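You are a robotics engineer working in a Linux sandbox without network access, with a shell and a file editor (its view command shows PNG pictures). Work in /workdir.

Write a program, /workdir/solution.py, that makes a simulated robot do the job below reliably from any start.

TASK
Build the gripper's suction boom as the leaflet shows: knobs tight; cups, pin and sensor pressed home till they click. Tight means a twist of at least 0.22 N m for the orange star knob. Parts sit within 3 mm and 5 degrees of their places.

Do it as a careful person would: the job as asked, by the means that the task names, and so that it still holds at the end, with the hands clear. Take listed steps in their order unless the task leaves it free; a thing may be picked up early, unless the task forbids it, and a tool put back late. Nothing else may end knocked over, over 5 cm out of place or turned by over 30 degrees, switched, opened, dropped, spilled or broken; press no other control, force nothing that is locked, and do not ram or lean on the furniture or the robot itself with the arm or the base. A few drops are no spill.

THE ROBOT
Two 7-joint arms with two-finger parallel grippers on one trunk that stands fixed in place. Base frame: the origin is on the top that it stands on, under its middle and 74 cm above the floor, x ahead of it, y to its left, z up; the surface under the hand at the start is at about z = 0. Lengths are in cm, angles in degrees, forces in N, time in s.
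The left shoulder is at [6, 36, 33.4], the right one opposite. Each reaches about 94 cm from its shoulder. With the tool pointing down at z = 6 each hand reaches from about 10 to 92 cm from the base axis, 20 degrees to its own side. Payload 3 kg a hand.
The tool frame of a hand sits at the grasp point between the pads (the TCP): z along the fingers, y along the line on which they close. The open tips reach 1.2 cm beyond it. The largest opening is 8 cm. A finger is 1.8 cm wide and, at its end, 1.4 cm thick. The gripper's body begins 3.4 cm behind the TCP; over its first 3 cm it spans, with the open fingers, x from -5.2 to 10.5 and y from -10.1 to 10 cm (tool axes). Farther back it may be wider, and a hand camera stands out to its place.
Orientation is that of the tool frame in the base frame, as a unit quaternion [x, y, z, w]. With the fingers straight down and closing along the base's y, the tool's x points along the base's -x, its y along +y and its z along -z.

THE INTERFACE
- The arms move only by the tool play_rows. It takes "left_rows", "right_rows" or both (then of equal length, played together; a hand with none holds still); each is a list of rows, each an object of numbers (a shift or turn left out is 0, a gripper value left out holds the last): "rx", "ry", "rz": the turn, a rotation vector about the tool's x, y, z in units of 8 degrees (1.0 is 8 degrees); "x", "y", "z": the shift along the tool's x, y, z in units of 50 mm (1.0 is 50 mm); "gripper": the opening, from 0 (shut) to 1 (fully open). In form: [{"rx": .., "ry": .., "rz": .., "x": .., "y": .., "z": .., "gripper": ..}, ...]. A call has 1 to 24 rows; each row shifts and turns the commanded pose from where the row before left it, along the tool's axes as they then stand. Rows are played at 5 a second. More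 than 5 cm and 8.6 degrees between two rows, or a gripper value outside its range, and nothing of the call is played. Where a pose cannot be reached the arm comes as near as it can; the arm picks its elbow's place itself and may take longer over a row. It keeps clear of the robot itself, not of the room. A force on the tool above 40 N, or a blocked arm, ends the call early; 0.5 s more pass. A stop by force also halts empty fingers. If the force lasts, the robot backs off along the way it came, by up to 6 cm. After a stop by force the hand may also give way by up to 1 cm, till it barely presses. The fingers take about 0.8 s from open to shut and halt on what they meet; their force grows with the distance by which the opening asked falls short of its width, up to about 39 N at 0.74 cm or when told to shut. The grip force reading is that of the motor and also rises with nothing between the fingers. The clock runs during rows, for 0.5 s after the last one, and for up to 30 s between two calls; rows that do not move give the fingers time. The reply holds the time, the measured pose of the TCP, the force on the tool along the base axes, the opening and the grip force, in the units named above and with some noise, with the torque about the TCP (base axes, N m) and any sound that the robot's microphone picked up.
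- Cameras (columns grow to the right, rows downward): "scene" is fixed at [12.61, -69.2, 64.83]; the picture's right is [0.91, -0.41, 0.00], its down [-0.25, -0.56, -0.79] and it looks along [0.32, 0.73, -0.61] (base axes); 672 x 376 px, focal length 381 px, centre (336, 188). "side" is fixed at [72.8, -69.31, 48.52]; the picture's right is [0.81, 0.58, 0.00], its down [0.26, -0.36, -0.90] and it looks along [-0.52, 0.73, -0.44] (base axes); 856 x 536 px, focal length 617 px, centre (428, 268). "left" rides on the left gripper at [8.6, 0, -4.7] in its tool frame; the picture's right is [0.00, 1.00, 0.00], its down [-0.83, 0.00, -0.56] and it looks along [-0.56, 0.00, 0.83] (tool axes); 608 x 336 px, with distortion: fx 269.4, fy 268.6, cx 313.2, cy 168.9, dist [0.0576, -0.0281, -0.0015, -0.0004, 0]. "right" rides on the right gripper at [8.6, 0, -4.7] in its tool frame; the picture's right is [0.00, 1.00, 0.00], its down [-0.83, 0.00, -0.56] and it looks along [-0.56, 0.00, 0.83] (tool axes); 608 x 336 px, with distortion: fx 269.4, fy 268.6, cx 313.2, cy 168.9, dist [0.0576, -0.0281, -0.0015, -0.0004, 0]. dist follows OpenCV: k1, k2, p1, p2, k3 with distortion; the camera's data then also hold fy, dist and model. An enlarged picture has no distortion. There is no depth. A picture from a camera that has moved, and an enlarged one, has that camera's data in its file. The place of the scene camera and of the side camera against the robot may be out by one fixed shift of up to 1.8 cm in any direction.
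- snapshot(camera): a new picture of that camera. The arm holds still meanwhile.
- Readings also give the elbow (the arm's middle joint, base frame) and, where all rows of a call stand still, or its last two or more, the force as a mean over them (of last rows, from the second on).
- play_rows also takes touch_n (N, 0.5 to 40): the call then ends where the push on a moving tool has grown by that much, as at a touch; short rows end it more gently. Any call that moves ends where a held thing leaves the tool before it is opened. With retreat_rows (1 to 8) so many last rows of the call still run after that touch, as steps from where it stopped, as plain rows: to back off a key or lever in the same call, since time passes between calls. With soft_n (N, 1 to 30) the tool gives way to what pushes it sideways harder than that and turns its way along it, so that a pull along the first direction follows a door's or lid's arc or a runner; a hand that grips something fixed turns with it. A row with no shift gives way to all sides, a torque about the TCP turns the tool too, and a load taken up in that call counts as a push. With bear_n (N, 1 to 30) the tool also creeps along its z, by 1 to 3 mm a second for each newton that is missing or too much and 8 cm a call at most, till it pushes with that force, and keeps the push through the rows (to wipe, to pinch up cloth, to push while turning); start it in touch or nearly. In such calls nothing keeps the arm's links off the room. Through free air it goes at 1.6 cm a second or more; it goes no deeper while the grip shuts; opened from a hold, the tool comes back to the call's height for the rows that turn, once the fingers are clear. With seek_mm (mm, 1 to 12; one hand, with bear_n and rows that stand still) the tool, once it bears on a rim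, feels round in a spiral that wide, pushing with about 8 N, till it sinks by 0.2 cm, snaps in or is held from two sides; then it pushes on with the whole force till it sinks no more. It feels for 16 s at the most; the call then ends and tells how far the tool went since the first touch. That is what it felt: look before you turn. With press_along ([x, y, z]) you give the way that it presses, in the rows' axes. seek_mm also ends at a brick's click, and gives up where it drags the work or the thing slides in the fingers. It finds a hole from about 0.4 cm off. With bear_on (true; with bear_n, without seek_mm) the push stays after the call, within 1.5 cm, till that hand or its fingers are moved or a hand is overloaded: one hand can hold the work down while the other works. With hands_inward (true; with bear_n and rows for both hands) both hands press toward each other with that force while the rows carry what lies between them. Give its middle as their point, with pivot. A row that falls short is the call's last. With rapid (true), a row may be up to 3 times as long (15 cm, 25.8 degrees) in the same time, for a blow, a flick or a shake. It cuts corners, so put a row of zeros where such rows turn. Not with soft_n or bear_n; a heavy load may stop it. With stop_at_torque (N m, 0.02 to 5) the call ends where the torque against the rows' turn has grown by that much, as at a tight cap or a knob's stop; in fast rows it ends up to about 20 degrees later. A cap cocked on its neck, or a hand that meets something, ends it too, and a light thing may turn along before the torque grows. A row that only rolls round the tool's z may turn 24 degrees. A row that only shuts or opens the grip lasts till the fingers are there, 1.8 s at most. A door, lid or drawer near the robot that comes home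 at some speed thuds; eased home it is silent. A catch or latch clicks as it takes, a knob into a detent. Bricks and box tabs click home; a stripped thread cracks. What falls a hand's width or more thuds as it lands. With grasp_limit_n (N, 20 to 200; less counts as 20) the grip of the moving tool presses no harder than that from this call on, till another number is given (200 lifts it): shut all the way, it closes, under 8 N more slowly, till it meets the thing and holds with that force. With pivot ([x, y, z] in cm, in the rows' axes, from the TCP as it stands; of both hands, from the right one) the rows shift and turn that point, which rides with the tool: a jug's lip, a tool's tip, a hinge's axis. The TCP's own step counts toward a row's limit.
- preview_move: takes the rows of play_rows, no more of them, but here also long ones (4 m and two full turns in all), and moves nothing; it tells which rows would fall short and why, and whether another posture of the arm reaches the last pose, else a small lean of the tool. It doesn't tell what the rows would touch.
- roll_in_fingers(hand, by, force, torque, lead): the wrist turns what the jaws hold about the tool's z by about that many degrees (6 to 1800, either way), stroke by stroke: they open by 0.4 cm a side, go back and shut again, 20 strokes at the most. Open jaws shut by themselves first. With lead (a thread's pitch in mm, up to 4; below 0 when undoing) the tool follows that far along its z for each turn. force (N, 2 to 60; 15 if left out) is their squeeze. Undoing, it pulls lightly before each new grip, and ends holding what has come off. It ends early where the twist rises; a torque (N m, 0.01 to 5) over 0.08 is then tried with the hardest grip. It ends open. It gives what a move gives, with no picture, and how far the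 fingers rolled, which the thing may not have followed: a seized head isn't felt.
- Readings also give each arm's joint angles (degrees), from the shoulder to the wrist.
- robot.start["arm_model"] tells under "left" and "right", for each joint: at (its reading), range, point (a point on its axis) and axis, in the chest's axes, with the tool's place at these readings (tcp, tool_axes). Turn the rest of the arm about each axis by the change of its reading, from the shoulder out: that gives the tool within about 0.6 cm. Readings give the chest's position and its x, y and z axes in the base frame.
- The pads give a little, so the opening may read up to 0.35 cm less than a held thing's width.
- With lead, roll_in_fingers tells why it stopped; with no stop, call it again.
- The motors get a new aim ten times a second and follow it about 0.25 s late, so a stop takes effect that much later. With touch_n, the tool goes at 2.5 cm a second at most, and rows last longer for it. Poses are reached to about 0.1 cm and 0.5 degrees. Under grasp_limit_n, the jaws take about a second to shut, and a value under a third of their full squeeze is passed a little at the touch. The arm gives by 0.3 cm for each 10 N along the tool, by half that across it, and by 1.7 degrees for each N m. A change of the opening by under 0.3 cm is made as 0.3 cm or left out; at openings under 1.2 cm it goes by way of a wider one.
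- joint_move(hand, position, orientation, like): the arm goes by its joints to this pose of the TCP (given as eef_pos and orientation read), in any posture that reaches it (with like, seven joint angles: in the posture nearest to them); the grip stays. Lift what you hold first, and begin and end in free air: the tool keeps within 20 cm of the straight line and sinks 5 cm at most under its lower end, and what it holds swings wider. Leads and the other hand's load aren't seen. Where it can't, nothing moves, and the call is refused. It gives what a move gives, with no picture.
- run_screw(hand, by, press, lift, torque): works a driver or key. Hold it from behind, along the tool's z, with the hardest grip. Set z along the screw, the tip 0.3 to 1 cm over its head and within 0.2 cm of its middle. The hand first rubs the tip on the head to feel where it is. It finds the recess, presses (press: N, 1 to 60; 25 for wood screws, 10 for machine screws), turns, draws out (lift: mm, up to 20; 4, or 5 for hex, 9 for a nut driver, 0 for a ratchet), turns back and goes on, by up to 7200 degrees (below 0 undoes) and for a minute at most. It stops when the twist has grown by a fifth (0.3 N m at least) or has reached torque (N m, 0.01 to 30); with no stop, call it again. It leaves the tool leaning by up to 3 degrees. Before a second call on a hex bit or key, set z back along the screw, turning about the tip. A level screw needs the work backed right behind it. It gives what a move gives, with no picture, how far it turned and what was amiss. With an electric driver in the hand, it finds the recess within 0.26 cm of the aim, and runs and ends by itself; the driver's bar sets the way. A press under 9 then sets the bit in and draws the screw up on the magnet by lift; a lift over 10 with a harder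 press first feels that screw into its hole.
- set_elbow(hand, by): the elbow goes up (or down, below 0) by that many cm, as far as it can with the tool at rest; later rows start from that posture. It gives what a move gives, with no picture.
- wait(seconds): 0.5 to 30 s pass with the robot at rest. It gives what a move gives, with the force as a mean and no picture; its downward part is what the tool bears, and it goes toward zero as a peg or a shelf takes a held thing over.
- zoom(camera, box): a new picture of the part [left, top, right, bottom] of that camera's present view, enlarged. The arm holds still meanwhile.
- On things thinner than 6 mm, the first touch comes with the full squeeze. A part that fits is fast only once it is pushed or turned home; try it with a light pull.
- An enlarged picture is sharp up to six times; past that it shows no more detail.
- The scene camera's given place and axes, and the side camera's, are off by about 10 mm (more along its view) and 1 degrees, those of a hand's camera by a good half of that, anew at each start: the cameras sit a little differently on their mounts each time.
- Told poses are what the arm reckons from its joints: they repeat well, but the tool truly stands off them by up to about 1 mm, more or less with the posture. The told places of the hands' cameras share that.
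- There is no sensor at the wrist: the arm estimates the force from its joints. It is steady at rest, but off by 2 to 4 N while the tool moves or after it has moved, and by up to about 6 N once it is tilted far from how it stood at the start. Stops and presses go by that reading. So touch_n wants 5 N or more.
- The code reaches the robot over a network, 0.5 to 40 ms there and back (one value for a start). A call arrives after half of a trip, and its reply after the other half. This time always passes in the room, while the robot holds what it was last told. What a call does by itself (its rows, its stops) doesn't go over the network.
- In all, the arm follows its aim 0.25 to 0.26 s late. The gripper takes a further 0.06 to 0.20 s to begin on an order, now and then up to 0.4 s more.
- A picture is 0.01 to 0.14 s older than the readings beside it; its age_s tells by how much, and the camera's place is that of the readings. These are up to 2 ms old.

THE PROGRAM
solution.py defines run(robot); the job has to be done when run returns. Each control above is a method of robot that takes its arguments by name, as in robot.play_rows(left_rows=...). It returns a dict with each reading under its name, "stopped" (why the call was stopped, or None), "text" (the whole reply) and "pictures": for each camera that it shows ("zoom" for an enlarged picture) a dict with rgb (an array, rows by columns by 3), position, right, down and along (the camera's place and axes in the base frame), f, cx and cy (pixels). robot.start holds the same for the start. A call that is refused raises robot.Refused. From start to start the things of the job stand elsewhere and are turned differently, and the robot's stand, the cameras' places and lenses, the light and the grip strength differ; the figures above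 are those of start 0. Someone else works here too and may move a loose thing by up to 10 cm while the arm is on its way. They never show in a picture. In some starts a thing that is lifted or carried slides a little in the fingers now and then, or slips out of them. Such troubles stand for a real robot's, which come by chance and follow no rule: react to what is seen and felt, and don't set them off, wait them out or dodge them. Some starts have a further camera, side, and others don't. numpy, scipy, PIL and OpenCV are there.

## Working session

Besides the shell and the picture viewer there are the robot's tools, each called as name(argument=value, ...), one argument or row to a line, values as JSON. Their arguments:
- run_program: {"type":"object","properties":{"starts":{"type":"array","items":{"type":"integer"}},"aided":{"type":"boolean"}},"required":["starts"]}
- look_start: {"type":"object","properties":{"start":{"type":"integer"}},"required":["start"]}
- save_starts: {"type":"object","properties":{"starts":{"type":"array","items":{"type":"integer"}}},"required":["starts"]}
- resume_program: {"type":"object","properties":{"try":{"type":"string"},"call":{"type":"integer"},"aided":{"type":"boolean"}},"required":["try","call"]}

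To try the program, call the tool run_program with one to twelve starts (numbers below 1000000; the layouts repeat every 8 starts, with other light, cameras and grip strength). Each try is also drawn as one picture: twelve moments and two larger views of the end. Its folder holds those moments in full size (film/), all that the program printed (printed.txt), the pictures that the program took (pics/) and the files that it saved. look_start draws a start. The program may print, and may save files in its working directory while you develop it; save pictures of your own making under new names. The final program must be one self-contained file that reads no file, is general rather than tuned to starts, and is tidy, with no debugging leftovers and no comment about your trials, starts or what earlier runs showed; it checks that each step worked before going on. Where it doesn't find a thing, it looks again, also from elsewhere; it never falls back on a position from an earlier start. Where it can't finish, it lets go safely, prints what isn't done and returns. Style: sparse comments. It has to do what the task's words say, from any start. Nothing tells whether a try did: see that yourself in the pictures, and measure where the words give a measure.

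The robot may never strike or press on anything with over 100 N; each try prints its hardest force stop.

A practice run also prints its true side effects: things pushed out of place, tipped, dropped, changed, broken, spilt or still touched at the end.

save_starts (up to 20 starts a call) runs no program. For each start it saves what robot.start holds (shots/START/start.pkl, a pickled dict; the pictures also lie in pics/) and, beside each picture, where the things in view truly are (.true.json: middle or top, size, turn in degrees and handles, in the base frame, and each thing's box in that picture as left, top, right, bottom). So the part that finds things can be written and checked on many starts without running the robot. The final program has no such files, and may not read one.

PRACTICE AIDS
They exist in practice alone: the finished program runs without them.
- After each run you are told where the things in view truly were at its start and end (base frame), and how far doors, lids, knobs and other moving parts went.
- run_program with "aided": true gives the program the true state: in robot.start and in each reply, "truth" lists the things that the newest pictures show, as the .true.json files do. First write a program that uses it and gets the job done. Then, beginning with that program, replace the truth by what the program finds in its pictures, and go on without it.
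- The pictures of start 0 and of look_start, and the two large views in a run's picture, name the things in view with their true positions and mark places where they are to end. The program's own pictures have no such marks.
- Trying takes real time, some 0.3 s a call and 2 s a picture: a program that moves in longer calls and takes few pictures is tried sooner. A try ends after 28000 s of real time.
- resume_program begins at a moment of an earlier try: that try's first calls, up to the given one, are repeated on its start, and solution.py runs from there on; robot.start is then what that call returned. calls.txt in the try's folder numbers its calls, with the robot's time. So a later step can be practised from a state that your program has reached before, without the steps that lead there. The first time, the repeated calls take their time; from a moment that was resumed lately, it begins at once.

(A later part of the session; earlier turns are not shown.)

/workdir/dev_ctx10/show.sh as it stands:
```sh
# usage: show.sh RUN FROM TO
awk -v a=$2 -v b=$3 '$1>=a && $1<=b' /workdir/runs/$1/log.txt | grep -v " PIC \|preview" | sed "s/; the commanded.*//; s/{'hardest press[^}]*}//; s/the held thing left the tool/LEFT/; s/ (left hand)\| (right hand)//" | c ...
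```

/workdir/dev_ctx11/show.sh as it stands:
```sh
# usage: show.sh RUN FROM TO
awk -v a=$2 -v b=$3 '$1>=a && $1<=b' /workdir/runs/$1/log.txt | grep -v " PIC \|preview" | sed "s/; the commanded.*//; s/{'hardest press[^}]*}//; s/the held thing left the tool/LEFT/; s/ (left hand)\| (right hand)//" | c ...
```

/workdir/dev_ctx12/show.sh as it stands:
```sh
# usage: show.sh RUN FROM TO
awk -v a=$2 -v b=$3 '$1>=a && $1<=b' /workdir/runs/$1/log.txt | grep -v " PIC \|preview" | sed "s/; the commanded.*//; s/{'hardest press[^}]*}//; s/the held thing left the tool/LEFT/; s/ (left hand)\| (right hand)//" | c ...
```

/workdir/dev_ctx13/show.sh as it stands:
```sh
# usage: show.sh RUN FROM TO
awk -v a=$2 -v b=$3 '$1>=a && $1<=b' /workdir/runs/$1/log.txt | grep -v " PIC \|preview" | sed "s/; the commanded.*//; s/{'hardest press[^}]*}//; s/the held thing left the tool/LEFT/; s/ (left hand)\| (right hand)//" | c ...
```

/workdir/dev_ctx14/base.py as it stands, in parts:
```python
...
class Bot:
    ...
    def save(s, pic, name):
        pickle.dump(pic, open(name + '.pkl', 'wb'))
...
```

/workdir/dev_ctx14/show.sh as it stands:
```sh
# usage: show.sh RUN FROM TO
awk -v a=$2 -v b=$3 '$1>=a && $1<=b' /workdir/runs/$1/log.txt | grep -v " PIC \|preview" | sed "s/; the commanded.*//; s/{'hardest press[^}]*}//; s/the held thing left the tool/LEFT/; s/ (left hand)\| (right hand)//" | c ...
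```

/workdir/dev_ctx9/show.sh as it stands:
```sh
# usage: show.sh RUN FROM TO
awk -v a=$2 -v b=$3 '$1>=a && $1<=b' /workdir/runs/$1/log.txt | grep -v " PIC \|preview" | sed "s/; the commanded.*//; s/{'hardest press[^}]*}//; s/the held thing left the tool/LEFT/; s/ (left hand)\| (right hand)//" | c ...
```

```bash
cd /workdir && cat dev/p5_plan.py
```

```text
# ---------------------------------------------------------------- planning

# A part is gripped at (u, 0, z) of its frame, where it has that width, with the hand turned by spin and tilted about
# the closing line. A skew lets the closing jaws swing the part round; stroke is the turn of one grip on a knob.
# A grip that is made up for a part as it lies has a hold instead: the tool's shift and turn in the part's frame.
Grasp = namedtuple('Grasp', 'u z width spin tilt skew stroke cost use roll hold', defaults=(0, None))
Plan = namedtuple('Plan', 'cost hand part grasp way seat final', defaults=(False,))
HANDLES = {'arm': [*((u, 0, 2.4) for u in (-1.7, 0, 1.7, 3.5, 5.2)), (0, 0, 0.3), (0, 0, 0.8), (5, 0, 4.4), (5, 0, 5.3)],
           'block': [*((1.7 * k, 0, 2.4) for k in range(-3, 4)), *((0, v, z) for v in (-1, 0, 1) for z in (0.3, 0.8))],
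           **{kind: [(0, 0, z) for z in heights] for kind, heights in (
               ('knob', (0.2, 1.8, 2.4)), ('spring', (0.6, 1.65, 2.7)), ('cup', (0.6, 2.2, 2.7, 3.8)),
               ('sensor', (2.8, 4.4, 5.8, 7.0)), ('pin', (2.8, 4.4, 5.8, 7.0, 7.6, 8.1)))}}
ROUND = {'spring': (2.4, 1.95), 'cup': (2.5, 4.1), 'sensor': (5.9, 1.8), 'pin': (7.2, 1.4)}
# The knob's width between the jaws, by how far these are turned off its hollows.
KNOB_WIDTHS = {0: 2.97, 10: 3.18, 20: 3.32, 30: 3.4}
HOVER = {'arm': 5.0, 'block': 5.0, 'knob': 3.0, 'spring': 5.8, 'cup': 2.6, 'sensor': 3.0, 'pin': 3.0}
APPROACH = 6.0
DETOUR = 1.0


@lru_cache(None)
def grasps(kind):
    """The grips on a part: those fit to mount it, those that only carry it, and fingertips that drag it."""
    result, spins = [], range(0, 360, 15)
    for tilt in (0, -12, 12, -24, 24, -35, 35, -45):
        if kind == 'block':
            result += [Grasp(u, 3.2 if abs(u) < 3 else 2.9, 3.6, spin, tilt, skew, 0, abs(u) / 8 + abs(skew) / 20, 'mount')
                       for u in np.linspace(-5.2, 5.2, 13).round(1) for spin in (0, 180) for skew in range(-48, 49, 8)
                       if abs(u) + abs(skew) / 19 < 5.3]
            result += [Grasp(u, 3.0, SHUT, spin, tilt, 0, 0, 3 + abs(u) / 4, 'drag', roll)
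                       for u in (0, -1.9, 1.9) for spin in spins for roll in (0, -14, 14) if -30 < tilt <= 0]
        elif kind == 'knob':
            ways = [(2.8, 0, 0.5, 'carry'), (2.3, 0, 0, 'carry')]
            ways += [(2.3, stroke, cost + abs(tilt) / 10, 'mount') for stroke, cost in ((180, 0), (120, 0.4), (60, 1.4))
                     if abs(tilt) < 30]
            result += [Grasp(0, z, KNOB_WIDTHS[abs(off)], spin + off, tilt, 0, stroke, cost + abs(off) / 15, use)
                       for spin in spins[::4] for off in (0, -10, 10, -20, 20) for z, stroke, cost, use in ways]
        elif kind == 'arm':
            result += [Grasp(5, 5.0, 1.2, spin, tilt, 0, 0, 0, 'carry' if spin else 'mount') for spin in spins]
        else:
            result += [Grasp(0, *ROUND[kind], spin, tilt, 0, 0, 0, 'mount') for spin in spins]
    return result


def tool_at(point, spin, tilt, roll):
    return frame(*point, spin, -tilt) @ twist([0, 0, 0, roll, 0, 0]) @ DOWN


def fingertips(pose):
    """The tool pose that has the shut fingers' lowest corner where the pose has the TCP."""
    low_x, low_y = np.sign(pose[2, :2].round(3))
    return pose @ frame(0.9 * low_x, (1.4 + SHUT / 2) * low_y, -1.2)


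def made_up(part, tool, width, cost, use):
    hold = np.r_[carried(inverse(part.pose), tool[:3, 3]), turn_between(part.pose, tool)]
    return Grasp(0, 0, width, 0, 0, 0, 0, cost, use, 0, tuple(hold))


def fallen_grasps(part):
    """The grips on a fallen part: square ones that can turn it, and others that scoop it up as it comes."""
    points = Thing(part.kind, part.pose).points(0.25)
    result = []
    for handle, spin, tilt, roll in product(HANDLES[part.kind], range(0, 360, 15),
                                            (-54, -45, -40, -33, -24, -12, 0, 10, 18, 25, 32), (0, -14, 14)):
        pose = tool_at(carried(part.pose, handle), heading_of(part.pose) + spin, tilt, roll)
        line = np.abs(pose[:3, 1] @ part.pose[:3, :3])
        across = line[2] < 0.1 and (part.kind not in ('arm', 'block') or handle[2] > 3)
        square = not roll and (across or line.max() > 0.995)
        lowest = points[:, 2].min() + 0.22 + np.abs(pose[2, :3]) @ (0.9, 3.0, 1.2)
        for lift in (0, 0.45, 0.9) if square else (0, 0.6) if tilt in (-45, -24, 0, 18) else ():
            tool = shifted(pose, z=max(0, lowest - pose[2, 3]) + lift)
            x, y, z = carried(inverse(tool), points).T
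            pad = (np.abs(x) < 0.9) & (z > -1) & (z < 1.2)
            heart = pad & ((np.abs(x) < 0.6) & (z < 0.6) if square else z < 0.7)
            if heart.sum() > 5 and 0.8 < np.ptp(y[pad]) < min(np.ptp(y[heart]) + 0.08, FULL_OPENING - 1.2):
                tool = tool @ frame(0, (y[pad].min() + y[pad].max()) / 2)
                slant = -tool[:3, 2] @ part.pose[:3, 2]
                cost = 2 * lift + 0.15 * math.dist(tool[:3, 3], part.middle()) + (0 if square else 3 + 3 * (1 - line.max()))
                if square and part.kind in RODS and slant > 0.37 and handle[2] > 4:
                    result.append(made_up(part, tool, np.ptp(y[pad]), cost + 3 * (0.7 - slant), 'mount'))
                else:
                    result.append(made_up(part, tool, np.ptp(y[pad]), cost, 'carry' if square else 'scoop'))
    return result


@lru_cache(None)
def final_grasps(kind):
    """The grips that mount a part from the table."""
    return [grasp for grasp in (fallen_grasps(rests(kind)[0]) if kind in RODS else grasps(kind))
            if grasp.use == 'mount' and not grasp.skew]


@lru_cache(50000)
def held_at(grasp):
    if grasp.hold:
        return twist(grasp.hold)
    pose = tool_at((grasp.u, 0, grasp.z), grasp.spin, grasp.tilt, grasp.roll)
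    return fingertips(pose) if grasp.use == 'drag' else pose


def swung(pose, grasp, share=1.0):
    """The part's pose once the jaws have swung it by that share of the skew."""
    return pose @ frame(grasp.u, yaw=share * grasp.skew) @ frame(-grasp.u) if grasp.skew else pose


def pick_pose(pose, grasp):
    return swung(pose, grasp) @ held_at(grasp)


def wide(kind, grasp, picking=False):
    """The opening with which the fingers go round the part."""
    skew = math.radians(abs(grasp.skew)) * picking
    width = (grasp.width + 2 * math.sin(skew)) / math.cos(skew)
    return width if grasp.use == 'drag' else min(FULL_OPENING, width + {'cup': 2.2, 'knob': 1.2}.get(kind, 1.4))


def crowding(spare):
    return math.inf if spare < 0 else 2.5 * max(0.0, 0.8 - spare) + 15 * max(0.0, 0.2 - spare)


@lru_cache(None)
def alone(kind):
    return Obstacles([Thing(kind, frame(z=50))])


@lru_cache(None)
def slips_on(kind, grasp, way):
    """Whether the open hand, coming from that direction in the part's frame, keeps clear of the part itself."""
    poses = [shifted(pick_pose(frame(z=50), grasp), *np.multiply(way, d)) for d in (0, 1, 2, 4, 6)]
    if grasp.hold and alone(kind).room(poses[:1], grasp.width) < -0.3:
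        return False
    return alone(kind).room(poses, wide(kind, grasp, True)) > -0.15


def pick_cost(hand, part, grasp, around):
    """The cost of taking the part with this grasp, and the direction in which the hand comes and goes."""
    pose, opening = pick_pose(part.pose, grasp), wide(part.kind, grasp, True)
    cost = crowding(hand.room(around, [pose], opening))
    if cost == math.inf:
        return cost, None
    seated = part.points()[:, 2].min() > 0.3
    least = min(0.3, around.beside(part, [part.pose])) - 0.1
    if grasp.skew and around.beside(part, [swung(part.pose, grasp, k / 4) for k in range(1, 5)]) < least:
        return math.inf, None
    ways = [(0, UP)] + [(0.3, -pose[:3, 2])] * (lean(pose) > 5 and not seated)
    ways += [(1.5, levelled(pose)[:3, :3] @ (side, 0, 0.08)) for side in (-1, 1) if grasp.hold and not seated]
    for extra, way in ways:
        motions = [frame(*way * d) for d in (0.7, 1.5, 2.5, 4, APPROACH)]
        motions = np.array(motions + [shifted(motions[-1], z=z) for z in (3, 6)])
        total = max(cost, crowding(hand.room(around, motions @ pose, opening)))
        if total < math.inf and (seated or around.beside(part, motions @ swung(part.pose, grasp)) >= least):
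            if grasp.use == 'drag' or slips_on(part.kind, grasp, tuple(np.round(way @ part.pose[:3, :3], 1))):
                return total + extra + hand.strain(motions[4] @ pose) / 2, way
    return math.inf, None


def place_poses(kind, grasp, seat, mounting):
    pose = seat @ held_at(grasp)
    poses = [shifted(pose, z=z) for z in (HOVER[kind] if mounting else 3.0, 1.5, 0)]
    return poses + [seat @ frame(yaw=-yaw) @ held_at(grasp) for yaw in range(15, grasp.stroke * mounting + 1, 15)]


def place_cost(hand, kind, grasp, seat, around):
    """The cost of mounting a part on the seat with this grasp, and the seat turned as suits the hand best."""
    options = []
    for turn in (0,) if SYMMETRY.get(kind) == 360 else range(0, 360, 15):
        turned = seat @ frame(yaw=turn)
        poses = place_poses(kind, grasp, turned, True)
        options.append((max(hand.strain(pose) for pose in poses), turned, poses))
    best = (math.inf, seat)
    for strain, turned, poses in sorted(options, key=lambda option: option[0]):
        if strain >= best[0]:
            break
        cost = strain + 0.4 * crowding(hand.room(around, poses, wide(kind, grasp)) + 0.1)
        if cost < best[0]:
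            best = (cost, turned)
    return best


def turnings(part, grasp):
    """Poses over the origin in which the grasp can leave a fallen part, with their costs and the turns still needed."""
    hold, options = held_at(grasp), []
    tools = [part.pose @ hold] if grasp.use == 'scoop' else [tool_at((0, 0, 0), 0, tilt, 0) for tilt in range(-66, 33, 3)]
    for tool in tools:
        held = Thing(part.kind, tool @ inverse(hold))
        off, turns, rest = nearest_rest(held)
        if off < (45 if turns else {'block': 32, 'arm': 26}.get(part.kind, 20)) or grasp.use == 'scoop':
            falls_back = ramp(angle(held.pose[:3, 2], UP), 106, 124) * (part.kind == 'knob' and turns == 2)
            options.append((15 * (turns + falls_back) + off / (20 if turns else 8) + lean(tool) / 30, turns, held, rest))
    for cost, turns, held, rest in sorted(options, key=lambda option: option[0]):
        pose = grounded(held.moved(frame(yaw=-heading_of(rest.pose)))).pose
        if alone(part.kind).room([pose @ hold], wide(part.kind, grasp)) > 0.05:
            yield cost, turns, pose


def anywhere(*_):
    return 0, frame()


def plans(hands, part, around, placing, choice, final=False):
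    """Ways to take the part and set it down, the cheapest first; placing(hand, grasp) rates the latter."""
    options = []
    for grasp in choice:
        pose = pick_pose(part.pose, grasp)
        if pose[2, 2] < -0.55:
            options += [(hand.strain(pose) + lean(pose) / 30 + grasp.cost, hand, grasp, None) for hand in hands]
    queue = [(option[0], k, *option[1:]) for k, option in enumerate(options)]
    heapq.heapify(queue)
    while queue and queue[0][0] < math.inf:
        cost, k, hand, grasp, plan = heapq.heappop(queue)
        if plan:
            yield plan
            continue
        extra, way = pick_cost(hand, part, grasp, around)
        if extra < math.inf:
            alike = grasp._replace(skew=0, cost=0, spin=grasp.spin * (SYMMETRY.get(part.kind) == 360))
            more, seat = placing(hand, alike)
            if more < math.inf:
                plan = Plan(cost + extra + more, hand, part, grasp, way, seat @ frame(yaw=alike.spin - grasp.spin), final)
                heapq.heappush(queue, (plan.cost, k, hand, grasp, plan))


def cheapest(offers):
    return next((plan.cost for plan in offers), math.inf)


def on_stud(part, seat):
    return part.kind == 'knob' and seat[2, 3] > 5 and gap(part.pose, seat) < 1.5


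class Planner:
    """Plans how a part gets onto a seat: at once, or by way of a better spot on the table."""

    def __init__(self, hands, world, part, seat, later=None):
        self.hands, self.boom, self.part = hands, world.boom, part
        self.around = world.around(part)
        self.later = later or self.around
        self.choice = grasps(part.kind) if upright(part) else fallen_grasps(part)
        self.staying = on_stud(part, seat)
        self.mounting = lru_cache(None)(lambda hand, grasp: place_cost(hand, part.kind, grasp, seat, self.later))
        self.turnings = lru_cache(None)(lambda grasp: list(islice(turnings(part, grasp), 2)))

    def direct(self, hands):
        part = self.part
        sure = upright(part) or self.around.beside(part, [part.pose]) > 0.6 and nearest_rest(part)[0] < 1
        choice = [grasp for grasp in self.choice if grasp.use == 'mount' and sure]
        return (plan for plan in plans(hands, part, self.later, self.mounting, choice, True)
                if not self.staying or angle(plan.seat[:3, 0], part.pose[:3, 0]) < 31)

    def onward(self, pose, detour=math.inf):
        """The cost of getting the part from the pose to the seat, with a further detour at that cost if need be."""
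        def placing(hand, grasp):
            cost, seat = self.mounting(hand, grasp)
            return min(cost, detour), seat

        return DETOUR + cheapest(plans(self.hands, self.part.at(pose), self.later, placing, final_grasps(self.part.kind)))

    def freedom(self, places):
        """How far each of the places on the table is from any other thing."""
        things = list({*self.around.things, *self.later.things})
        return distance(things, places[:, None] * (1, 1, 0) + np.outer((1, 4, 7, 10), UP), 20.0).min(1)

    @cached_property
    def places(self):
        """Free places on the table with the cost of going there; a fallen part needs more room."""
        part, standing = self.part, upright(self.part)
        grid = np.mgrid[-18:21:2, -34:41:2, 0:1] if standing else np.mgrid[-18:27:2, -48:47:2, 0:1]
        grid = carried(self.boom.pose, grid.reshape(3, -1).T)
        free = self.freedom(grid) - 1 - np.abs(rests(part.kind)[0].points()[:, :2]).max()
        away = np.linalg.norm(grid - part.pose[:3, 3], axis=1)
        costs = np.where((free > 1.5) & (away > 2), away / 20 + 0.4 * np.maximum(0, (5 if standing else 11) - free), math.inf)
        chosen, (count, spacing) = [], (8, 6) if standing else (18, 9)
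        for k in np.argsort(costs)[:np.isfinite(costs).sum()]:
            if len(chosen) < count and all(math.dist(grid[k], place) > spacing for _, place in chosen):
                chosen.append((costs[k], grid[k]))
        return chosen

    @cached_property
    def spots(self):
        """Frames on the table for the part as it is wanted, and the cost of getting there and on to the seat."""
        part, result = self.part, []
        ready = rests(part.kind)[0].pose if part.kind in RODS else frame()
        for (cost, place), turn in product(self.places, range(0, 360, 30)):
            if turn == 0 or part.kind in LONG:
                onward = self.onward(frame(*place, turn) @ ready, math.inf if upright(part) else 25.0)
            result.append((cost + onward, frame(*place, turn)))
        return sorted(result, key=lambda spot: spot[0])

    @cached_property
    def stopovers(self):
        """Frames on the table for the part as it lies, and the cost of getting there and of turning it then."""
        lying = grounded(self.part.moved(frame(yaw=-heading_of(self.part.pose))))
        turning = [grasp for grasp in self.choice if grasp.use == 'carry'
                   and any(turns < nearest_rest(lying)[1] for _, turns, _ in self.turnings(grasp))]
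        spots = [(cost, frame(*place, turn)) for (cost, place), turn in product(self.places, range(0, 360, 30))]
        return [(cost + min(14, cheapest(plans(self.hands, lying.moved(spot), self.around, anywhere, turning))), spot)
                for cost, spot in spots]

    @cached_property
    def slides(self):
        """Poses to which the part can be dragged, and the cost of getting there and on to the seat."""
        part, result = self.part, []
        least = min(0.4, self.around.beside(part, [part.pose])) - 0.1
        for length, heading in product((1.5, 3, 4.5, 6, 8), range(0, 360, 20)):
            goal = shifted(part.pose, *carried(frame(yaw=heading_of(part.pose) + heading), (length, 0, 0)))
            if self.around.beside(part, between(part.pose, goal, 0.7)) >= least:
                result.append((length / 8 + self.onward(goal, 5.0), goal))
        return sorted(result, key=lambda spot: spot[0])

    def goals(self, grasp):
        if grasp.use == 'drag':
            return self.slides
        if not grasp.hold:
            return [] if self.part.kind in RODS else self.spots
        return sorted(((cost + more, spot @ pose) for more, turns, pose in self.turnings(grasp)
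                       for cost, spot in (self.stopovers if turns and self.part.kind not in RODS else self.spots)),
                      key=lambda goal: goal[0])

    def placing(self, hand, grasp):
        best = (math.inf, None)
        for cost, goal in self.goals(grasp):
            if cost >= best[0]:
                break
            if grasp.use == 'drag':
                poses = [pose @ held_at(grasp) for pose in (*between(self.part.pose, goal, 1.5), shifted(goal, z=3))]
            else:
                poses = place_poses(self.part.kind, grasp, goal, False)
                poses += [poses[-1] @ frame(z=-5)] * bool(grasp.hold)
            cost += max(map(hand.strain, poses))
            if cost < best[0]:
                cost += crowding(hand.room(self.around, poses, wide(self.part.kind, grasp)))
            if cost < best[0]:
                best = (cost, goal)
        return best

    def indirect(self, hands):
        """Plans that move the part; for a standing one, grips are made up only where none of the usual ones will do."""
        part, placing, plan = self.part, lru_cache(None)(self.placing), None
        for plan in plans(hands, part, self.around, placing, [] if self.staying else self.choice):
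            yield plan
        if not (plan or self.staying or part.kind in RODS) and upright(part):
            yield from plans(hands, part, self.around, placing, fallen_grasps(part))


# ---------------------------------------------------------------- pushing a part into the open

Sweep = namedtuple('Sweep', 'gain hand poses outcome')
# What pushes is taken as a row of balls of this radius.
BALL = 0.8
FINGER_BALLS = np.array([(0, y, z) for y in (-0.7, 0.7) for z in np.linspace(0.4, -1.6, 5)])


def shoved(part, balls, strokes):
    """The part's poses at each step while each set of balls goes through its stroke; it stays where they would ride over it."""
    middle = part.middle()
    inertia = ((part.points() - middle)[:, :2] ** 2).sum(1).mean()
    poses, sound, result = np.tile(frame(*middle), (len(balls), 1, 1)), True, []
    for share in np.linspace(0, 1, 31):
        local = (balls + share * strokes[:, None] - poses[:, None, :3, 3]) @ poses[:, :3, :3]
        nearest = local[np.arange(len(local)), distance([part], local + middle, 1.0).argmin(1)]
        here, *beside = distance([part], nearest + middle + 0.05 * np.eye(4, 3, -1)[:, None], 1.0)
        push = (here - beside).T / 0.05
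        sound &= (here > BALL) | (push[:, 2] > -0.62)
        lever = np.cross(nearest, push)[:, 2] / inertia
        amount = sound * np.maximum(0, BALL - here) / (1 + lever ** 2 * inertia)
        motions = np.tile(np.eye(4), (len(balls), 1, 1))
        motions[:, :3, :3] = Rotation.from_rotvec(np.outer(amount * lever, UP)).as_matrix()
        motions[:, :2, 3] = amount[:, None] * push[:, :2]
        poses = poses @ motions
        result.append(poses @ frame(*-middle) @ part.pose)
    return np.array(result)


class Broom:
    """The shut fingers, or a rod held in a grasp, as a means to push a part."""

    def __init__(self, hands, world, part, tool=None, grasp=None):
        self.hands, self.world, self.part = hands, world, part
        self.everything, self.others = world.around(tool), world.around(tool, part)
        self.held = [Thing(tool.kind, inverse(held_at(grasp)))] if tool else []
        self.opening = grasp.width if tool else SHUT
        self.balls = carried(self.held[0].pose, np.outer(np.linspace(0.7, 6.1, 10), UP)) if tool else FINGER_BALLS
        self.way_in = lru_cache(None)(self.find_way_in)

    def free(self, hand, around, poses):
        poses = np.array(poses)
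        return (max(map(hand.strain, poses)) < 8 and hand.room(around, poses, self.opening) > 0.1
                and all(around.spare(thing.pieces, poses @ thing.pose, 0.2) > 0.2 for thing in self.held))

    def openness(self, poses):
        """How far the part lies out from the boom and from other things, and how much headroom there is beside it."""
        boom = self.world.boom.pose
        ends = np.array(bounds(self.part.pieces)) * ((1, 0, 0) if self.part.kind in ('arm', 'block') else UP)
        points = np.linspace(*ends, 3) @ poses[..., :3, :3].swapaxes(-1, -2) + poses[..., None, :3, 3]
        middles = points[..., 1, :]
        u, v, _ = np.moveaxis(carried(inverse(boom), points), -1, 0)
        aside = np.minimum(np.abs(u), 13)
        porch = np.stack([np.sign(u) * np.maximum(aside, 9), v, 0 * v + 7.6], -1)[..., 1, :]
        room = distance(self.others.things, np.array([middles * (1, 1, 0) + UP, carried(boom, porch)]), 7.0)
        reach = np.min([np.linalg.norm(middles[..., :2] - hand.shoulder[:2], axis=-1) for hand in self.world.hands], 0)
        return (aside.max(-1) + aside[..., 1] + room.sum(0) + np.minimum(reach, 24)) / 3

    @cached_property
    def starts(self):
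        """Free poses low down beside the part, each with the hand that suits it."""
        rng, starts = np.random.default_rng(), []
        bodies = (*fingers(np.eye(4), self.opening), Thing('', np.eye(4), BODY), *self.held)
        solid = np.vstack([body.points(1.0) for body in bodies])
        for spot in rng.choice(self.part.points(), 12000) + rng.normal(0, 1.8, (12000, 3)):
            start = tool_at((0, 0, 0), rng.uniform(0, 360), rng.uniform(-54, 32), rng.normal(0, 8))
            lowest = min(carried(start, self.balls), key=lambda ball: ball[2])
            start = shifted(start, *(spot - lowest)[:2], 0.55 - carried(start, solid)[:, 2].min())
            hand = min(self.hands, key=lambda hand: hand.strain(start))
            if len(starts) < 600 and self.free(hand, self.everything, [start]):
                starts.append((hand, start))
        return starts

    def find_way_in(self, k):
        """The pose in free air from which the start with that number is reached in a straight line, or None."""
        hand, start = self.starts[k]
        ahead = levelled(start)[:3, 0]
        for direction in (UP, -start[:3, 2], *((start @ thing.pose)[:3, 2] for thing in self.held), ahead, -ahead):
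            way = [shifted(start, *direction * d) for d in range(1, 9)]
            if self.free(hand, self.everything, way + [shifted(way[-1], z=z) for z in (2, 4, 6, 9)]):
                return way[-1]
        return None

    def sweeps(self):
        """Strokes that get the part more into the open even if they are a little off, the best first."""
        if not self.starts:
            return
        part, others = self.part, self.others
        numbers, strokes = map(np.array, zip(*product(range(len(self.starts)),
                                                      [9 * frame(yaw=yaw)[:3, 0] for yaw in range(0, 360, 20)])))
        balls = np.array([carried(start, self.balls) for _, start in self.starts])[numbers]
        outcomes = np.array([shoved(part, balls + miss * np.cross(strokes, UP)[:, None], strokes)[::5]
                             for miss in (-0.025, 0.025)])
        gains = self.openness(outcomes).min(0) - self.openness(part.pose)
        least = min(0.2, others.beside(part, [part.pose])) - 0.1
        for sixths, n in np.argwhere(gains > 0.4)[np.argsort(-gains[gains > 0.4], kind='stable')]:
            (hand, start), outer = self.starts[numbers[n]], self.way_in(numbers[n])
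            end = shifted(start, *strokes[n] * sixths / 6)
            if (outer is not None and self.free(hand, others, [end]) and self.free(hand, others, between(start, end, 1.0))
                    and others.beside(part, outcomes[0, 1:sixths + 1, n]) > least):
                yield Sweep(gains[sixths, n], hand, (outer, start, end), outcomes[0, sixths, n])


# ---------------------------------------------------------------- ways through the room

def way_out(hand, around):
    """The nearby pose toward which the hand has most room."""
    ends = [shifted(hand.aim, *way * 4) for way in (-hand.aim[:3, 2], *np.eye(3), *-np.eye(3)[:2])]
    return max(ends, key=lambda end: sum(min(1, hand.room(around, [pose], hand.opening)) for pose in between(hand.aim, end, 0.5)))


def easier_posture(hand, around):
    """Joint angles nearby, with their pose, at which the hand has more room or the arm is less cramped; or None."""
    start, (low, high) = hand.joints, hand.model['range'].T
    tool, points, _ = hand.linkage(start)
    limit = max(hand.elbow_limit - 2, points[3, 1] + 0.1)

    def pose_at(joints):
        return hand.linkage(joints)[0] @ inverse(tool) @ hand.aim

    def spare(postures):
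        return hand.room_with_load(around, [pose_at(joints) for joints in postures], hand.opening)

    def ease(joints):
        twisted = abs(joints[2]) + abs(joints[4]) + 2 * max(0, 25 - joints[5])
        return 2 * min(1.5, spare([joints])) - min(9, hand.strain(pose_at(joints))) - twisted / 25

    options = np.clip(start + np.random.default_rng().normal(0, 6, (300, 7)), low + 3, high - 3)
    for score, joints in sorted(((ease(joints), joints) for joints in options), key=lambda option: -option[0]):
        if score < ease(start) + 0.8:
            break
        if spare(np.linspace(start, joints, 16)) > min(0.6, spare([start])) - 0.1 and hand.linkage(joints)[1][3, 1] < limit:
            return joints, pose_at(joints)
    return None


def route(hand, goal, around, opening):
    """Poses by which the hand and its load get to the goal clear of the things, low down if that can be; or None."""
    start, rng = hand.aim, np.random.default_rng()

    def spare(poses):
        return hand.room_with_load(around, poses, opening)

    floors = [(end, min(spare([end]), 0.3) - 0.1) for end in (start, goal)]

    def margin(pose):
        return min(1.2, *(floor + 0.25 * max(math.dist(pose[:2, 3], end[:2, 3]), np.linalg.norm(turn_between(pose, end)) / 8)
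                          for end, floor in floors))

    def clear(a, b):
        poses = through([a, *hand.arc(a, b)], 1.5)
        chunks = [poses[first:first + 2] for first in range(0, len(poses), 2)]
        return (max(map(hand.strain, poses[:-1]), default=0) < max(hand.strain(a), hand.strain(b)) + 2
                and all(spare(some) >= min(map(margin, some)) for some in chunks[::2] + chunks[1::2]))

    def stations(end, scatter):
        """Poses near one end through which the way may lead, with their costs."""
        for lift in (0, 3, 6, 10, 15, 22):
            for _ in range(8 if scatter else 1):
                change = scatter * rng.normal(size=6) * rng.integers(2, size=6)
                place = hand.polar(end) + change * (4, 7, 0, 25, 10, 10)
                place[2] = max(start[2, 3], goal[2, 3]) + lift
                station = hand.eased(hand.from_polar(*place)) if scatter or lift else hand.from_polar(*place)
                if hand.strain(station) < math.inf and clear(*((end, station) if end is start else (station, end))):
                    if not scatter or end is goal or hand.reaches(hand.arc(start, station)):
                        yield lift + np.abs(change).sum() + hand.strain(station), station

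    def ways():
        if clear(start, goal):
            yield [start, goal]
        for scatter in (0, 1, 2):
            pairs = sorted(product(list(stations(start, scatter)), list(stations(goal, scatter))),
                           key=lambda pair: pair[0][0] + pair[1][0])
            yield from islice(([start, a, b, goal] for (_, a), (_, b) in pairs[:150] if clear(a, b)), 10)

    for way in ways():
        poses = [pose for a, b in zip(way, way[1:]) if not np.allclose(a, b, atol=0.01) for pose in hand.arc(a, b)] or [goal]
        if hand.reaches(poses):
            return poses
    log('NO ROUTE', dump((hand.side, start, goal, hand.load, around.things, opening)))
    return None
```

```bash
cd /workdir && sh dev/show.sh 053_start103 225 290 230 | cut -c1-230; ls runs/053_start103/p02[3-8]*; grep -n "leaflet\|LEAF\|BOOM" runs/053_start103/log.txt | head -5 | cut -c1-300
```

```text
225 249    l 5 {'touch_n': 10} [55.47, 49.19, 2.45] yaw -1 lean 18 F [0.5, 0.9, 1.5] Tz 0.23 op 3.42 30.8 E [28 44 56] sw 3 q3 20  
226 253    l 16 {'touch_n': 6.0} [55.49, 49.23, 1.69] yaw -0 lean 18 F [-0.1, -0.5, 4.7] Tz 0.14 op 3.42 31.2 E [28 45 55] sw 4 q3 22  
227 255    l 3  [55.48, 49.24, 1.69] yaw -1 lean 18 F [0.2, 0.0, -0.6] Tz 0.1 op 4.72 0.1 E [28 45 55] sw 4 q3 21  
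228 256    l 6  [53.94, 49.22, 6.28] yaw -1 lean 18 F [1.0, 0.0, -2.7] Tz -0.07 op 4.72 0.0 E [25 42 59] sw -1 q3 14  
230 259    l 10  [53.87, 49.22, 23.95] yaw -1 lean 18 F [0.5, 0.4, -1.5] Tz 0.03 op 4.72 0.0 E [10 38 66] sw 1 q3 -12  
232 264    l 20  [57.81, 45.35, 13.12] yaw -60 lean 34 F [0.9, 0.3, -0.2] Tz -0.08 op 4.72 0.0 E [26 36 59] sw 0 q3 -4  
235 267    l 12  [54.0, 49.84, 13.69] yaw -30 lean 5 F [0.4, -0.6, 0.1] Tz 0.12 op 4.72 0.0 E [20 39 63] sw -0 q3 -4  
236 267 RECOGNISE knob [55.9  49.01  1.53] [-119.73   90.  ] [ 0.37  0.99 43.35]
236 267 ENTER knob [55.9  49.01  1.53] None False
239 279    l 12  [57.7, 45.32, 13.19] yaw -60 lean 34 F [0.5, 1.1, -0.7] Tz -0.02 op 4.72 0.1 E [26 36 59] sw 0 q3 -4  
241 279 EXAMINE knob [  57.04   48.36    1.53 -119.73   90.  ] -> [  57.03   48.32    1.53 -120.23   90.  ] [ 0.35  0.97 20.55]
242 279 PLAN knob left stage 9.71 [0.   0.   3.4  0.   0.   0.   0.   1.02] carry [  0.     0.61   1.8   87.26 -87.26  55.59] lean 25 45 [0. 0. 1.] [ 54.43  49.03   0.25 -90.    20.  ]
243 279 SWING 0 [  2.  23.  -4. 120. -33.  60. -39.] [  2.  23.  -4. 120. -33.  60. -39.]
244 289    l 17  [55.6, 48.97, 8.45] yaw -32 lean 22 F [-0.4, -0.5, -1.0] Tz 0.16 op 4.72 0.0 E [21 48 60] sw 11 q3 37  
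245 290    l 0 JM [55.61, 48.97, 8.47] yaw -32 lean 22 F [0.6, -1.1, -1.6] Tz 0.13 op 4.72 0.0 E [22 47 60] sw 9 q3 35  
246 290    l 0 JM [55.6, 48.97, 8.45] yaw -32 lean 22 F [0.8, -1.3, 0.0] Tz 0.24 op 4.72 0.1 E [22 46 60] sw 7 q3 30  
247 291    l 0 JM [55.62, 48.97, 8.48] yaw -32 lean 22 F [0.7, -0.8, -0.2] Tz 0.13 op 4.72 0.1 E [23 44 60] sw 4 q3 25  
248 292    l 0 JM [55.63, 48.9, 8.45] yaw -32 lean 22 F [0.8, -1.9, -1.0] Tz 0.14 op 4.72 0.1 E [23 43 60] sw 1 q3 19  
249 293    l 0 JM [55.62, 48.98, 8.44] yaw -32 lean 22 F [0.6, 0.3, -1.0] Tz 0.04 op 4.72 0.1 E [24 42 60] sw -2 q3 12  
250 294    l 0 JM [55.63, 48.98, 8.45] yaw -32 lean 22 F [1.2, 0.4, -1.2] Tz 0.05 op 4.72 0.1 E [24 41 60] sw -4 q3 6  
250 294 SWING 6 [-53.  24.  37. 142.  26.   4. -77.] [ -15.   20.    4.  137.   63.   14. -105.]
251 295    l 3  [55.46, 49.21, 8.21] yaw -30 lean 25 F [0.7, -0.4, -1.1] Tz 0.12 op 4.72 0.0 E [24 42 60] sw -3 q3 9  
252 295 LAST [0.08 0.14] [ 0.33  1.   17.7 ]
253 296    l 1  [55.48, 49.22, 8.1] yaw -30 lean 25 F [0.9, -0.6, -1.5] Tz 0.09 op 4.72 0.0 E [24 42 60] sw -3 q3 9  
254 299    l 12 {'touch_n': 8} [55.48, 49.23, 2.09] yaw -30 lean 25 F [-0.3, -0.8, -0.2] Tz 0.23 op 4.72 0.1 E [28 44 56] sw -2 q3 12  
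255 300    l 2  [55.48, 49.24, 2.11] yaw -30 lean 25 F [-0.4, -0.9, -0.2] Tz 0.23 op 4.72 0.1 E [28 44 56] sw -2 q3 12  
256 302    l 3 {'grasp_limit_n': 200} [55.47, 49.28, 2.11] yaw -30 lean 25 F [0.0, -0.7, -0.6] Tz 0.24 op 3.32 30.8 E [28 44 56] sw -3 q3 12  
257 302 NOTE knob [ 0.09 -0.05  0.  ] [ 0.26  1.   12.9 ]
258 304    l 5  [55.51, 49.3, 3.61] yaw -30 lean 25 F [-0.4, -0.4, -2.4] Tz 0.11 op 3.32 31.3 E [27 43 57] sw -3 q3 11  
259 305    l 4  [55.48, 49.25, 8.13] yaw -30 lean 25 F [0.5, -0.6, -1.1] Tz 0.06 op 3.32 31.2 E [24 42 60] sw -4 q3 9  
261 309    l 20  [54.35, 49.04, 5.34] yaw 0 lean 45 F [1.3, -0.7, -1.0] Tz -0.01 op 3.32 31.1 E [34 34 50] sw -18 q3 -25 stopped in row 20: the arm was blocked {'the left forearm leant on something, up to 16 N': ''}
262 311    l 4 {'touch_n': 12} [54.46, 49.11, 5.7] yaw -3 lean 34 F [0.0, -0.2, -1.0] Tz -0.16 op 3.32 30.8 E [32 35 53] sw -16 q3 -24  
262 311 TROUBLE the left hand was stopped: stopped in row 20: the arm was blocked
263 312    l 3  [54.45, 49.11, 5.69] yaw -3 lean 34 F [0.1, -0.2, -1.0] Tz -0.16 op 3.32 31.1 E [32 35 53] sw -16 q3 -24  
264 314    l 10 {'touch_n': 12} [54.42, 49.11, 7.23] yaw -3 lean 34 F [-0.9, -0.2, -1.0] Tz -0.15 op 3.32 31.1 E [31 35 54] sw -15 q3 -25  
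265 315    l 3  [54.42, 49.12, 7.21] yaw -3 lean 34 F [-0.9, -0.2, -1.1] Tz -0.15 op 3.32 31.0 E [31 35 54] sw -15 q3 -25  
266 318    l 8 {'touch_n': 15} [56.74, 49.27, 10.57] yaw -3 lean 34 F [-0.8, -1.5, -2.0] Tz -0.29 op 3.32 30.6 E [31 35 54] sw -15 q3 -25  
268 321    l 16 {'touch_n': 15} [55.31, 49.35, 5.09] yaw -28 lean 25 F [0.3, -0.6, -0.4] Tz 0.21 op 3.32 31.6 E [26 44 58] sw -1 q3 15  
269 323    l 5 {'touch_n': 10} [55.36, 49.36, 2.92] yaw -28 lean 25 F [0.6, -0.5, 0.3] Tz 0.17 op 3.32 31.0 E [27 45 57] sw -1 q3 16  
270 327    l 16 {'touch_n': 6.0} [55.38, 49.39, 2.09] yaw -28 lean 25 F [1.3, -1.9, 1.3] Tz 0.31 op 3.32 30.8 E [28 45 56] sw -1 q3 16  
271 328    l 3  [55.38, 49.4, 2.0] yaw -28 lean 25 F [0.0, -1.3, -1.3] Tz 0.28 op 4.62 0.1 E [28 45 56] sw -0 q3 16  
272 330    l 6  [53.47, 50.33, 6.52] yaw -28 lean 25 F [0.8, -0.5, -1.0] Tz 0.01 op 4.62 0.1 E [24 43 60] sw -2 q3 14  
274 332    l 10  [53.47, 50.31, 24.02] yaw -28 lean 25 F [0.8, -0.9, -1.4] Tz 0.1 op 4.62 0.0 E [11 37 66] sw -2 q3 6  
276 336    l 18  [57.72, 45.35, 13.13] yaw -60 lean 34 F [-0.4, 0.4, -0.6] Tz 0.0 op 4.62 0.1 E [26 38 59] sw 6 q3 10  
279 339    l 12  [53.99, 49.83, 13.74] yaw -30 lean 5 F [-0.8, -0.2, -0.1] Tz -0.02 op 4.62 0.1 E [20 41 63] sw 3 q3 10  
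280 339 RECOGNISE knob [55.87 49.19  1.53] [-118.1   90. ] [ 0.35  0.99 44.1 ]
280 339 ENTER knob [55.87 49.19  1.53] None False
283 353    l 12  [57.66, 45.49, 13.17] yaw -60 lean 34 F [0.3, 0.8, -0.3] Tz -0.07 op 4.62 0.1 E [26 38 59] sw 6 q3 9  
285 353 EXAMINE knob [  57.02   48.57    1.53 -118.1    90.  ] -> [  57.01   48.55    1.53 -118.35   90.  ] [ 0.34  0.97 21.  ]
286 353 PLAN knob left stage 16.91 [0.   0.   3.4  0.   0.   0.   0.   0.16] carry [  0.     0.     2.4   69.28 -69.28  69.28] lean 0 30 [0. 0. 1.] [  54.97   48.46    0.74 -120.     60.  ]
288 362    l 12  [54.91, 49.68, 7.51] yaw -29 lean 0 F [0.4, 0.3, 1.4] Tz 0.16 op 4.62 0.1 E [23 44 60] sw 7 q3 14  
289 362 LAST [-0.01  0.05] [ 0.32  1.   19.2 ]
290 364    l 1  [54.93, 49.66, 7.52] yaw -28 lean 0 F [0.0, 0.9, 1.0] Tz 0.13 op 4.62 0.0 E [23 44 60] sw 7 q3 14  
runs/053_start103/p0233.pkl
runs/053_start103/p0236.pkl
runs/053_start103/p0240.pkl
runs/053_start103/p0241.pkl
runs/053_start103/p0252.pkl
runs/053_start103/p0257.pkl
runs/053_start103/p0277.pkl
runs/053_start103/p0280.pkl
runs/053_start103/p0284.pkl
runs/053_start103/p0285.pkl
runs/053_start103/p0289.pkl
20:28 29 leaflet [53.51 15.07  0.3  -2.31 30.  ] (0.4640691552730586, 0.894811549723543, 235.56) 0.7616246094285396
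294:351 447 BOOM [30.    3.02  0.    0.01  0.  ] [ 0.   -0.04  0.  ] [ 0.46  0.91 93.52]
353:407 518 BOOM [30.    2.98  0.    0.01  0.  ] [-0.    0.05  0.  ] [ 0.77  1.   50.4 ]
419:508 623 BOOM [29.99  3.03  0.    0.01  0.  ] [ 0.01 -0.01  0.  ] [  0.42   0.94 122.64]
455:541 677 BOOM [30.    3.02  0.    0.01  0.  ] [0.02 0.03 0.  ] [ 0.71  1.   68.32]
```

```bash
cd /workdir && cat dev/x16.py dev/build.sh dev/release.sh; cat > solution.py <<'EOF'
import numpy as np
from PIL import Image
def run(robot):
    r = robot.wait(seconds=0.5)
    for k, v in r.items():
        if k not in ('pictures', 'text', 'truth'):
            print(k, v)
    for cam in ('scene', 'side'):
        try:
            p = robot.snapshot(camera=cam)['pictures'][cam]
            Image.fromarray(np.asarray(p['rgb'])).save(f'look_{cam}.png')
        except Exception as e:
            print(cam, e)
EOF
```

```text
# resume harness: completes robot.start
def run(robot):
    robot = Spy(robot); SPY.append(robot)
    pictures = {side: robot.snapshot(camera=side)['pictures'][side] for side in ('left', 'right')}
    robot.start = {**robot.start, 'pictures': pictures, 'arm_model': {'left': {'at': [22.82, -8.06, 6.32, 124.43, 1.01, 63.54, 28.65], 'range': [[-164.0, 164.0], [-99.0, 99.0], [-164.0, 164.0], [6.0, 174.0], [-164.0, 164.0], [-33.0, 179.0], [-209.0, 119.0]], 'point': [[6.0, 36.0, 0.0], [6.0, 36.0, 0.0], [1.92, 37.72, 31.29], [9.05, 33.73, 32.44], [42.39, 15.37, 22.75], [42.39, 15.37, 22.75], [50.12, 11.14, 12.05]], 'axis': [[0.0, 0.0, -1.0], [0.3878, 0.9218, 0.0], [0.1292, -0.0544, -0.9901], [0.4859, 0.8739, 0.0154], [-0.786, 0.4292, 0.4449], [0.4791, 0.8778, -0.0004], [-0.0005, 0.0007, 1.0]], 'slides': [False, False, False, False, False, False, False], 'tcp': [50.12, 11.14, 2.05], 'tool_axes':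 [[-1.0, -0.0004, -0.0005], [-0.0004, 1.0, -0.0007], [0.0005, -0.0007, -1.0]]}, 'right': {'at': [-0.38, -3.63, -0.24, 122.27, -0.13, 61.41, -0.59], 'range': [[-164.0, 164.0], [-99.0, 99.0], [-164.0, 164.0], [6.0, 174.0], [-164.0, 164.0], [-33.0, 179.0], [-209.0, 119.0]], 'point': [[6.0, -36.0, 0.0], [6.0, -36.0, 0.0], [4.0, -35.99, 31.54], [12.23, -36.08, 32.06], [49.89, -36.49, 20.89], [49.89, -36.49, 20.89], [58.68, -36.59, 10.18]], 'axis': [[0.0, 0.0, 1.0], [0.0067, 1.0, 0.0], [-0.0633, 0.0004, 0.998], [0.0109, 0.9999, 0.0003], [0.8775, -0.0095, -0.4794], [0.0098, 1.0, -0.0018], [-0.001, -0.0018, -1.0]], 'slides': [False, False, False, False, False, False, False], 'tcp': [58.67, -36.61, 0.18], 'tool_axes': [[-1.0, -0.0005, 0.001], [-0.0005, 1.0, -0.0018], [-0.001, -0.0018, -1.0]]}}}
    robot.start.setdefault('chest position', [0, 0.01, 33.41])
    _run(robot); log('END', time.process_time())
cd /workdir; cat dev/p1_geom.py dev/p2_vision.py dev/p3_motion.py dev/p4_world.py dev/p5_plan.py dev/p6_job.py dev/dbg.py $1 > solution.py; python -m py_compile solution.py
cd /workdir; cat dev/p1_geom.py dev/p2_vision.py dev/p3_motion.py dev/p4_world.py dev/p5_plan.py dev/p6_job.py | grep -v '^ *\(log\|check_truth\)(' > solution.py; python -m py_compile solution.py; grep -n 'log(\|check_truth\|dump(\|xyy' solution.py | grep -v 'np.log('
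```

resume_program(
  try="053_start103",
  call=261,
)

```text
start 103: the program ran to its end; ended at 311 s after 3 calls; force stops 0; side effects: sb knob is still touched; picture: runs/054_start103/film.png
truly, at the start (base frame, cm): black cup arm middle [21.7, 30.0, 3.7], turned -91.0 degrees; yellow stem spring middle [38.8, 27.3, 1.7], turned -87.0 degrees; black cup arm middle [25.1, 39.1, 3.7], turned -93.0 degrees; yellow stem spring middle [49.7, 36.0, 1.7], turned -117.0 degrees; black cup arm middle [31.6, 46.8, 3.7], turned -64.0 degrees; yellow stem spring middle [47.1, 30.5, 1.7], turned -76.0 degrees; red locator block middle [28.5, -27.2, 1.5], turned -68.0 degrees; blue bellows cup middle [43.0, -19.0, 2.9], turned -90.0 degrees; blue bellows cup middle [43.0, -27.0, 2.9], turned -90.0 degrees; blue bellows cup middle [43.0, -35.0, 2.9], turned -90.0 degrees; tall locating pin middle [26.0, -37.0, 5.6], turned -90.0 degrees; orange-tipped sensor middle [32.0, -37.0, 4.6], turned -90.0 degrees; orange star knob middle [42.2, 22.7, 1.2], turned -82.0 degrees; orange star knob middle [33.6, 14.2, 1.2], turned -71.0 degrees; orange star knob middle [36.4, 7.8, 1.2], turned -97.0 degrees; orange star knob middle [36.8, -7.4, 1.2], turned -116.0 degrees
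truly, at the end (base frame, cm): black cup arm middle [21.7, 30.0, 3.7], turned -91.0 degrees; yellow stem spring middle [38.8, 27.3, 1.7], turned -87.0 degrees; black cup arm middle [25.1, 39.1, 3.7], turned -93.0 degrees; yellow stem spring middle [49.7, 36.0, 1.7], turned -117.0 degrees; black cup arm middle [31.6, 46.8, 3.7], turned -64.0 degrees; yellow stem spring middle [47.1, 30.5, 1.7], turned -76.0 degrees; red locator block middle [28.5, -27.2, 1.5], turned -68.0 degrees; blue bellows cup middle [43.0, -19.0, 2.9], turned -90.0 degrees; blue bellows cup middle [43.0, -27.0, 2.9], turned -90.0 degrees; blue bellows cup middle [43.0, -35.0, 2.9], turned -90.0 degrees; tall locating pin middle [26.0, -37.0, 5.6], turned -90.0 degrees; orange-tipped sensor middle [32.0, -37.0, 4.6], turned -90.0 degrees; orange star knob middle [42.2, 22.7, 1.2], turned -82.0 degrees; orange star knob middle [44.0, 5.1, 1.2], turned 150.0 degrees; orange star knob middle [42.1, -5.0, 1.2], turned -89.0 degrees; leaflet middle [64.2, 14.2, 13.3], turned -93.0 degrees
stopped None
clock 310.3
left_eef_pos [54.36, 49.07, 5.34]
left_orientation [-0.007, 0.925, 0.01, -0.38]
left_wrist_force [1.3, -0.8, -1.0]
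left_mean force [1.28, -0.76, -1.03]
left_torque [0.22, 0.07, -0.02]
left_opening 3.32
left_grip_force 31.3
left_joint angles [10.6, 46.2, -25.3, 98.8, 6.9, 82.5, -17.6]
left_elbow [34.09, 34.29, 49.89]
right_eef_pos [35.95, -36.05, 61.98]
right_orientation [0.001, 1.0, 0.0, 0.0]
right_wrist_force [1.2, 1.2, -1.3]
right_mean force [1.19, 1.23, -1.25]
right_torque [-0.17, 0.04, 0.04]
right_opening 8.0
right_grip_force 0.1
right_joint angles [26.4, -40.2, -13.8, 110.5, -9.4, 108.6, 12.8]
right_elbow [-5.89, -44.11, 62.69]
chest position [-0.01, -0.0, 33.41]
chest axes [[1.0, 0.0, 0.0], [0.0, 1.0, 0.0], [0.0, 0.0, 1.0]]
stops so far 1
```

```bash
cd /workdir && ls runs/054_start103 runs/054_start103/pics
```

```text
runs/054_start103:
calls.txt
film
film.png
look_scene.png
look_side.png
pics
printed.txt
solution.py

runs/054_start103/pics:
296_scene.json
296_scene.png
297_side.json
297_side.png
```

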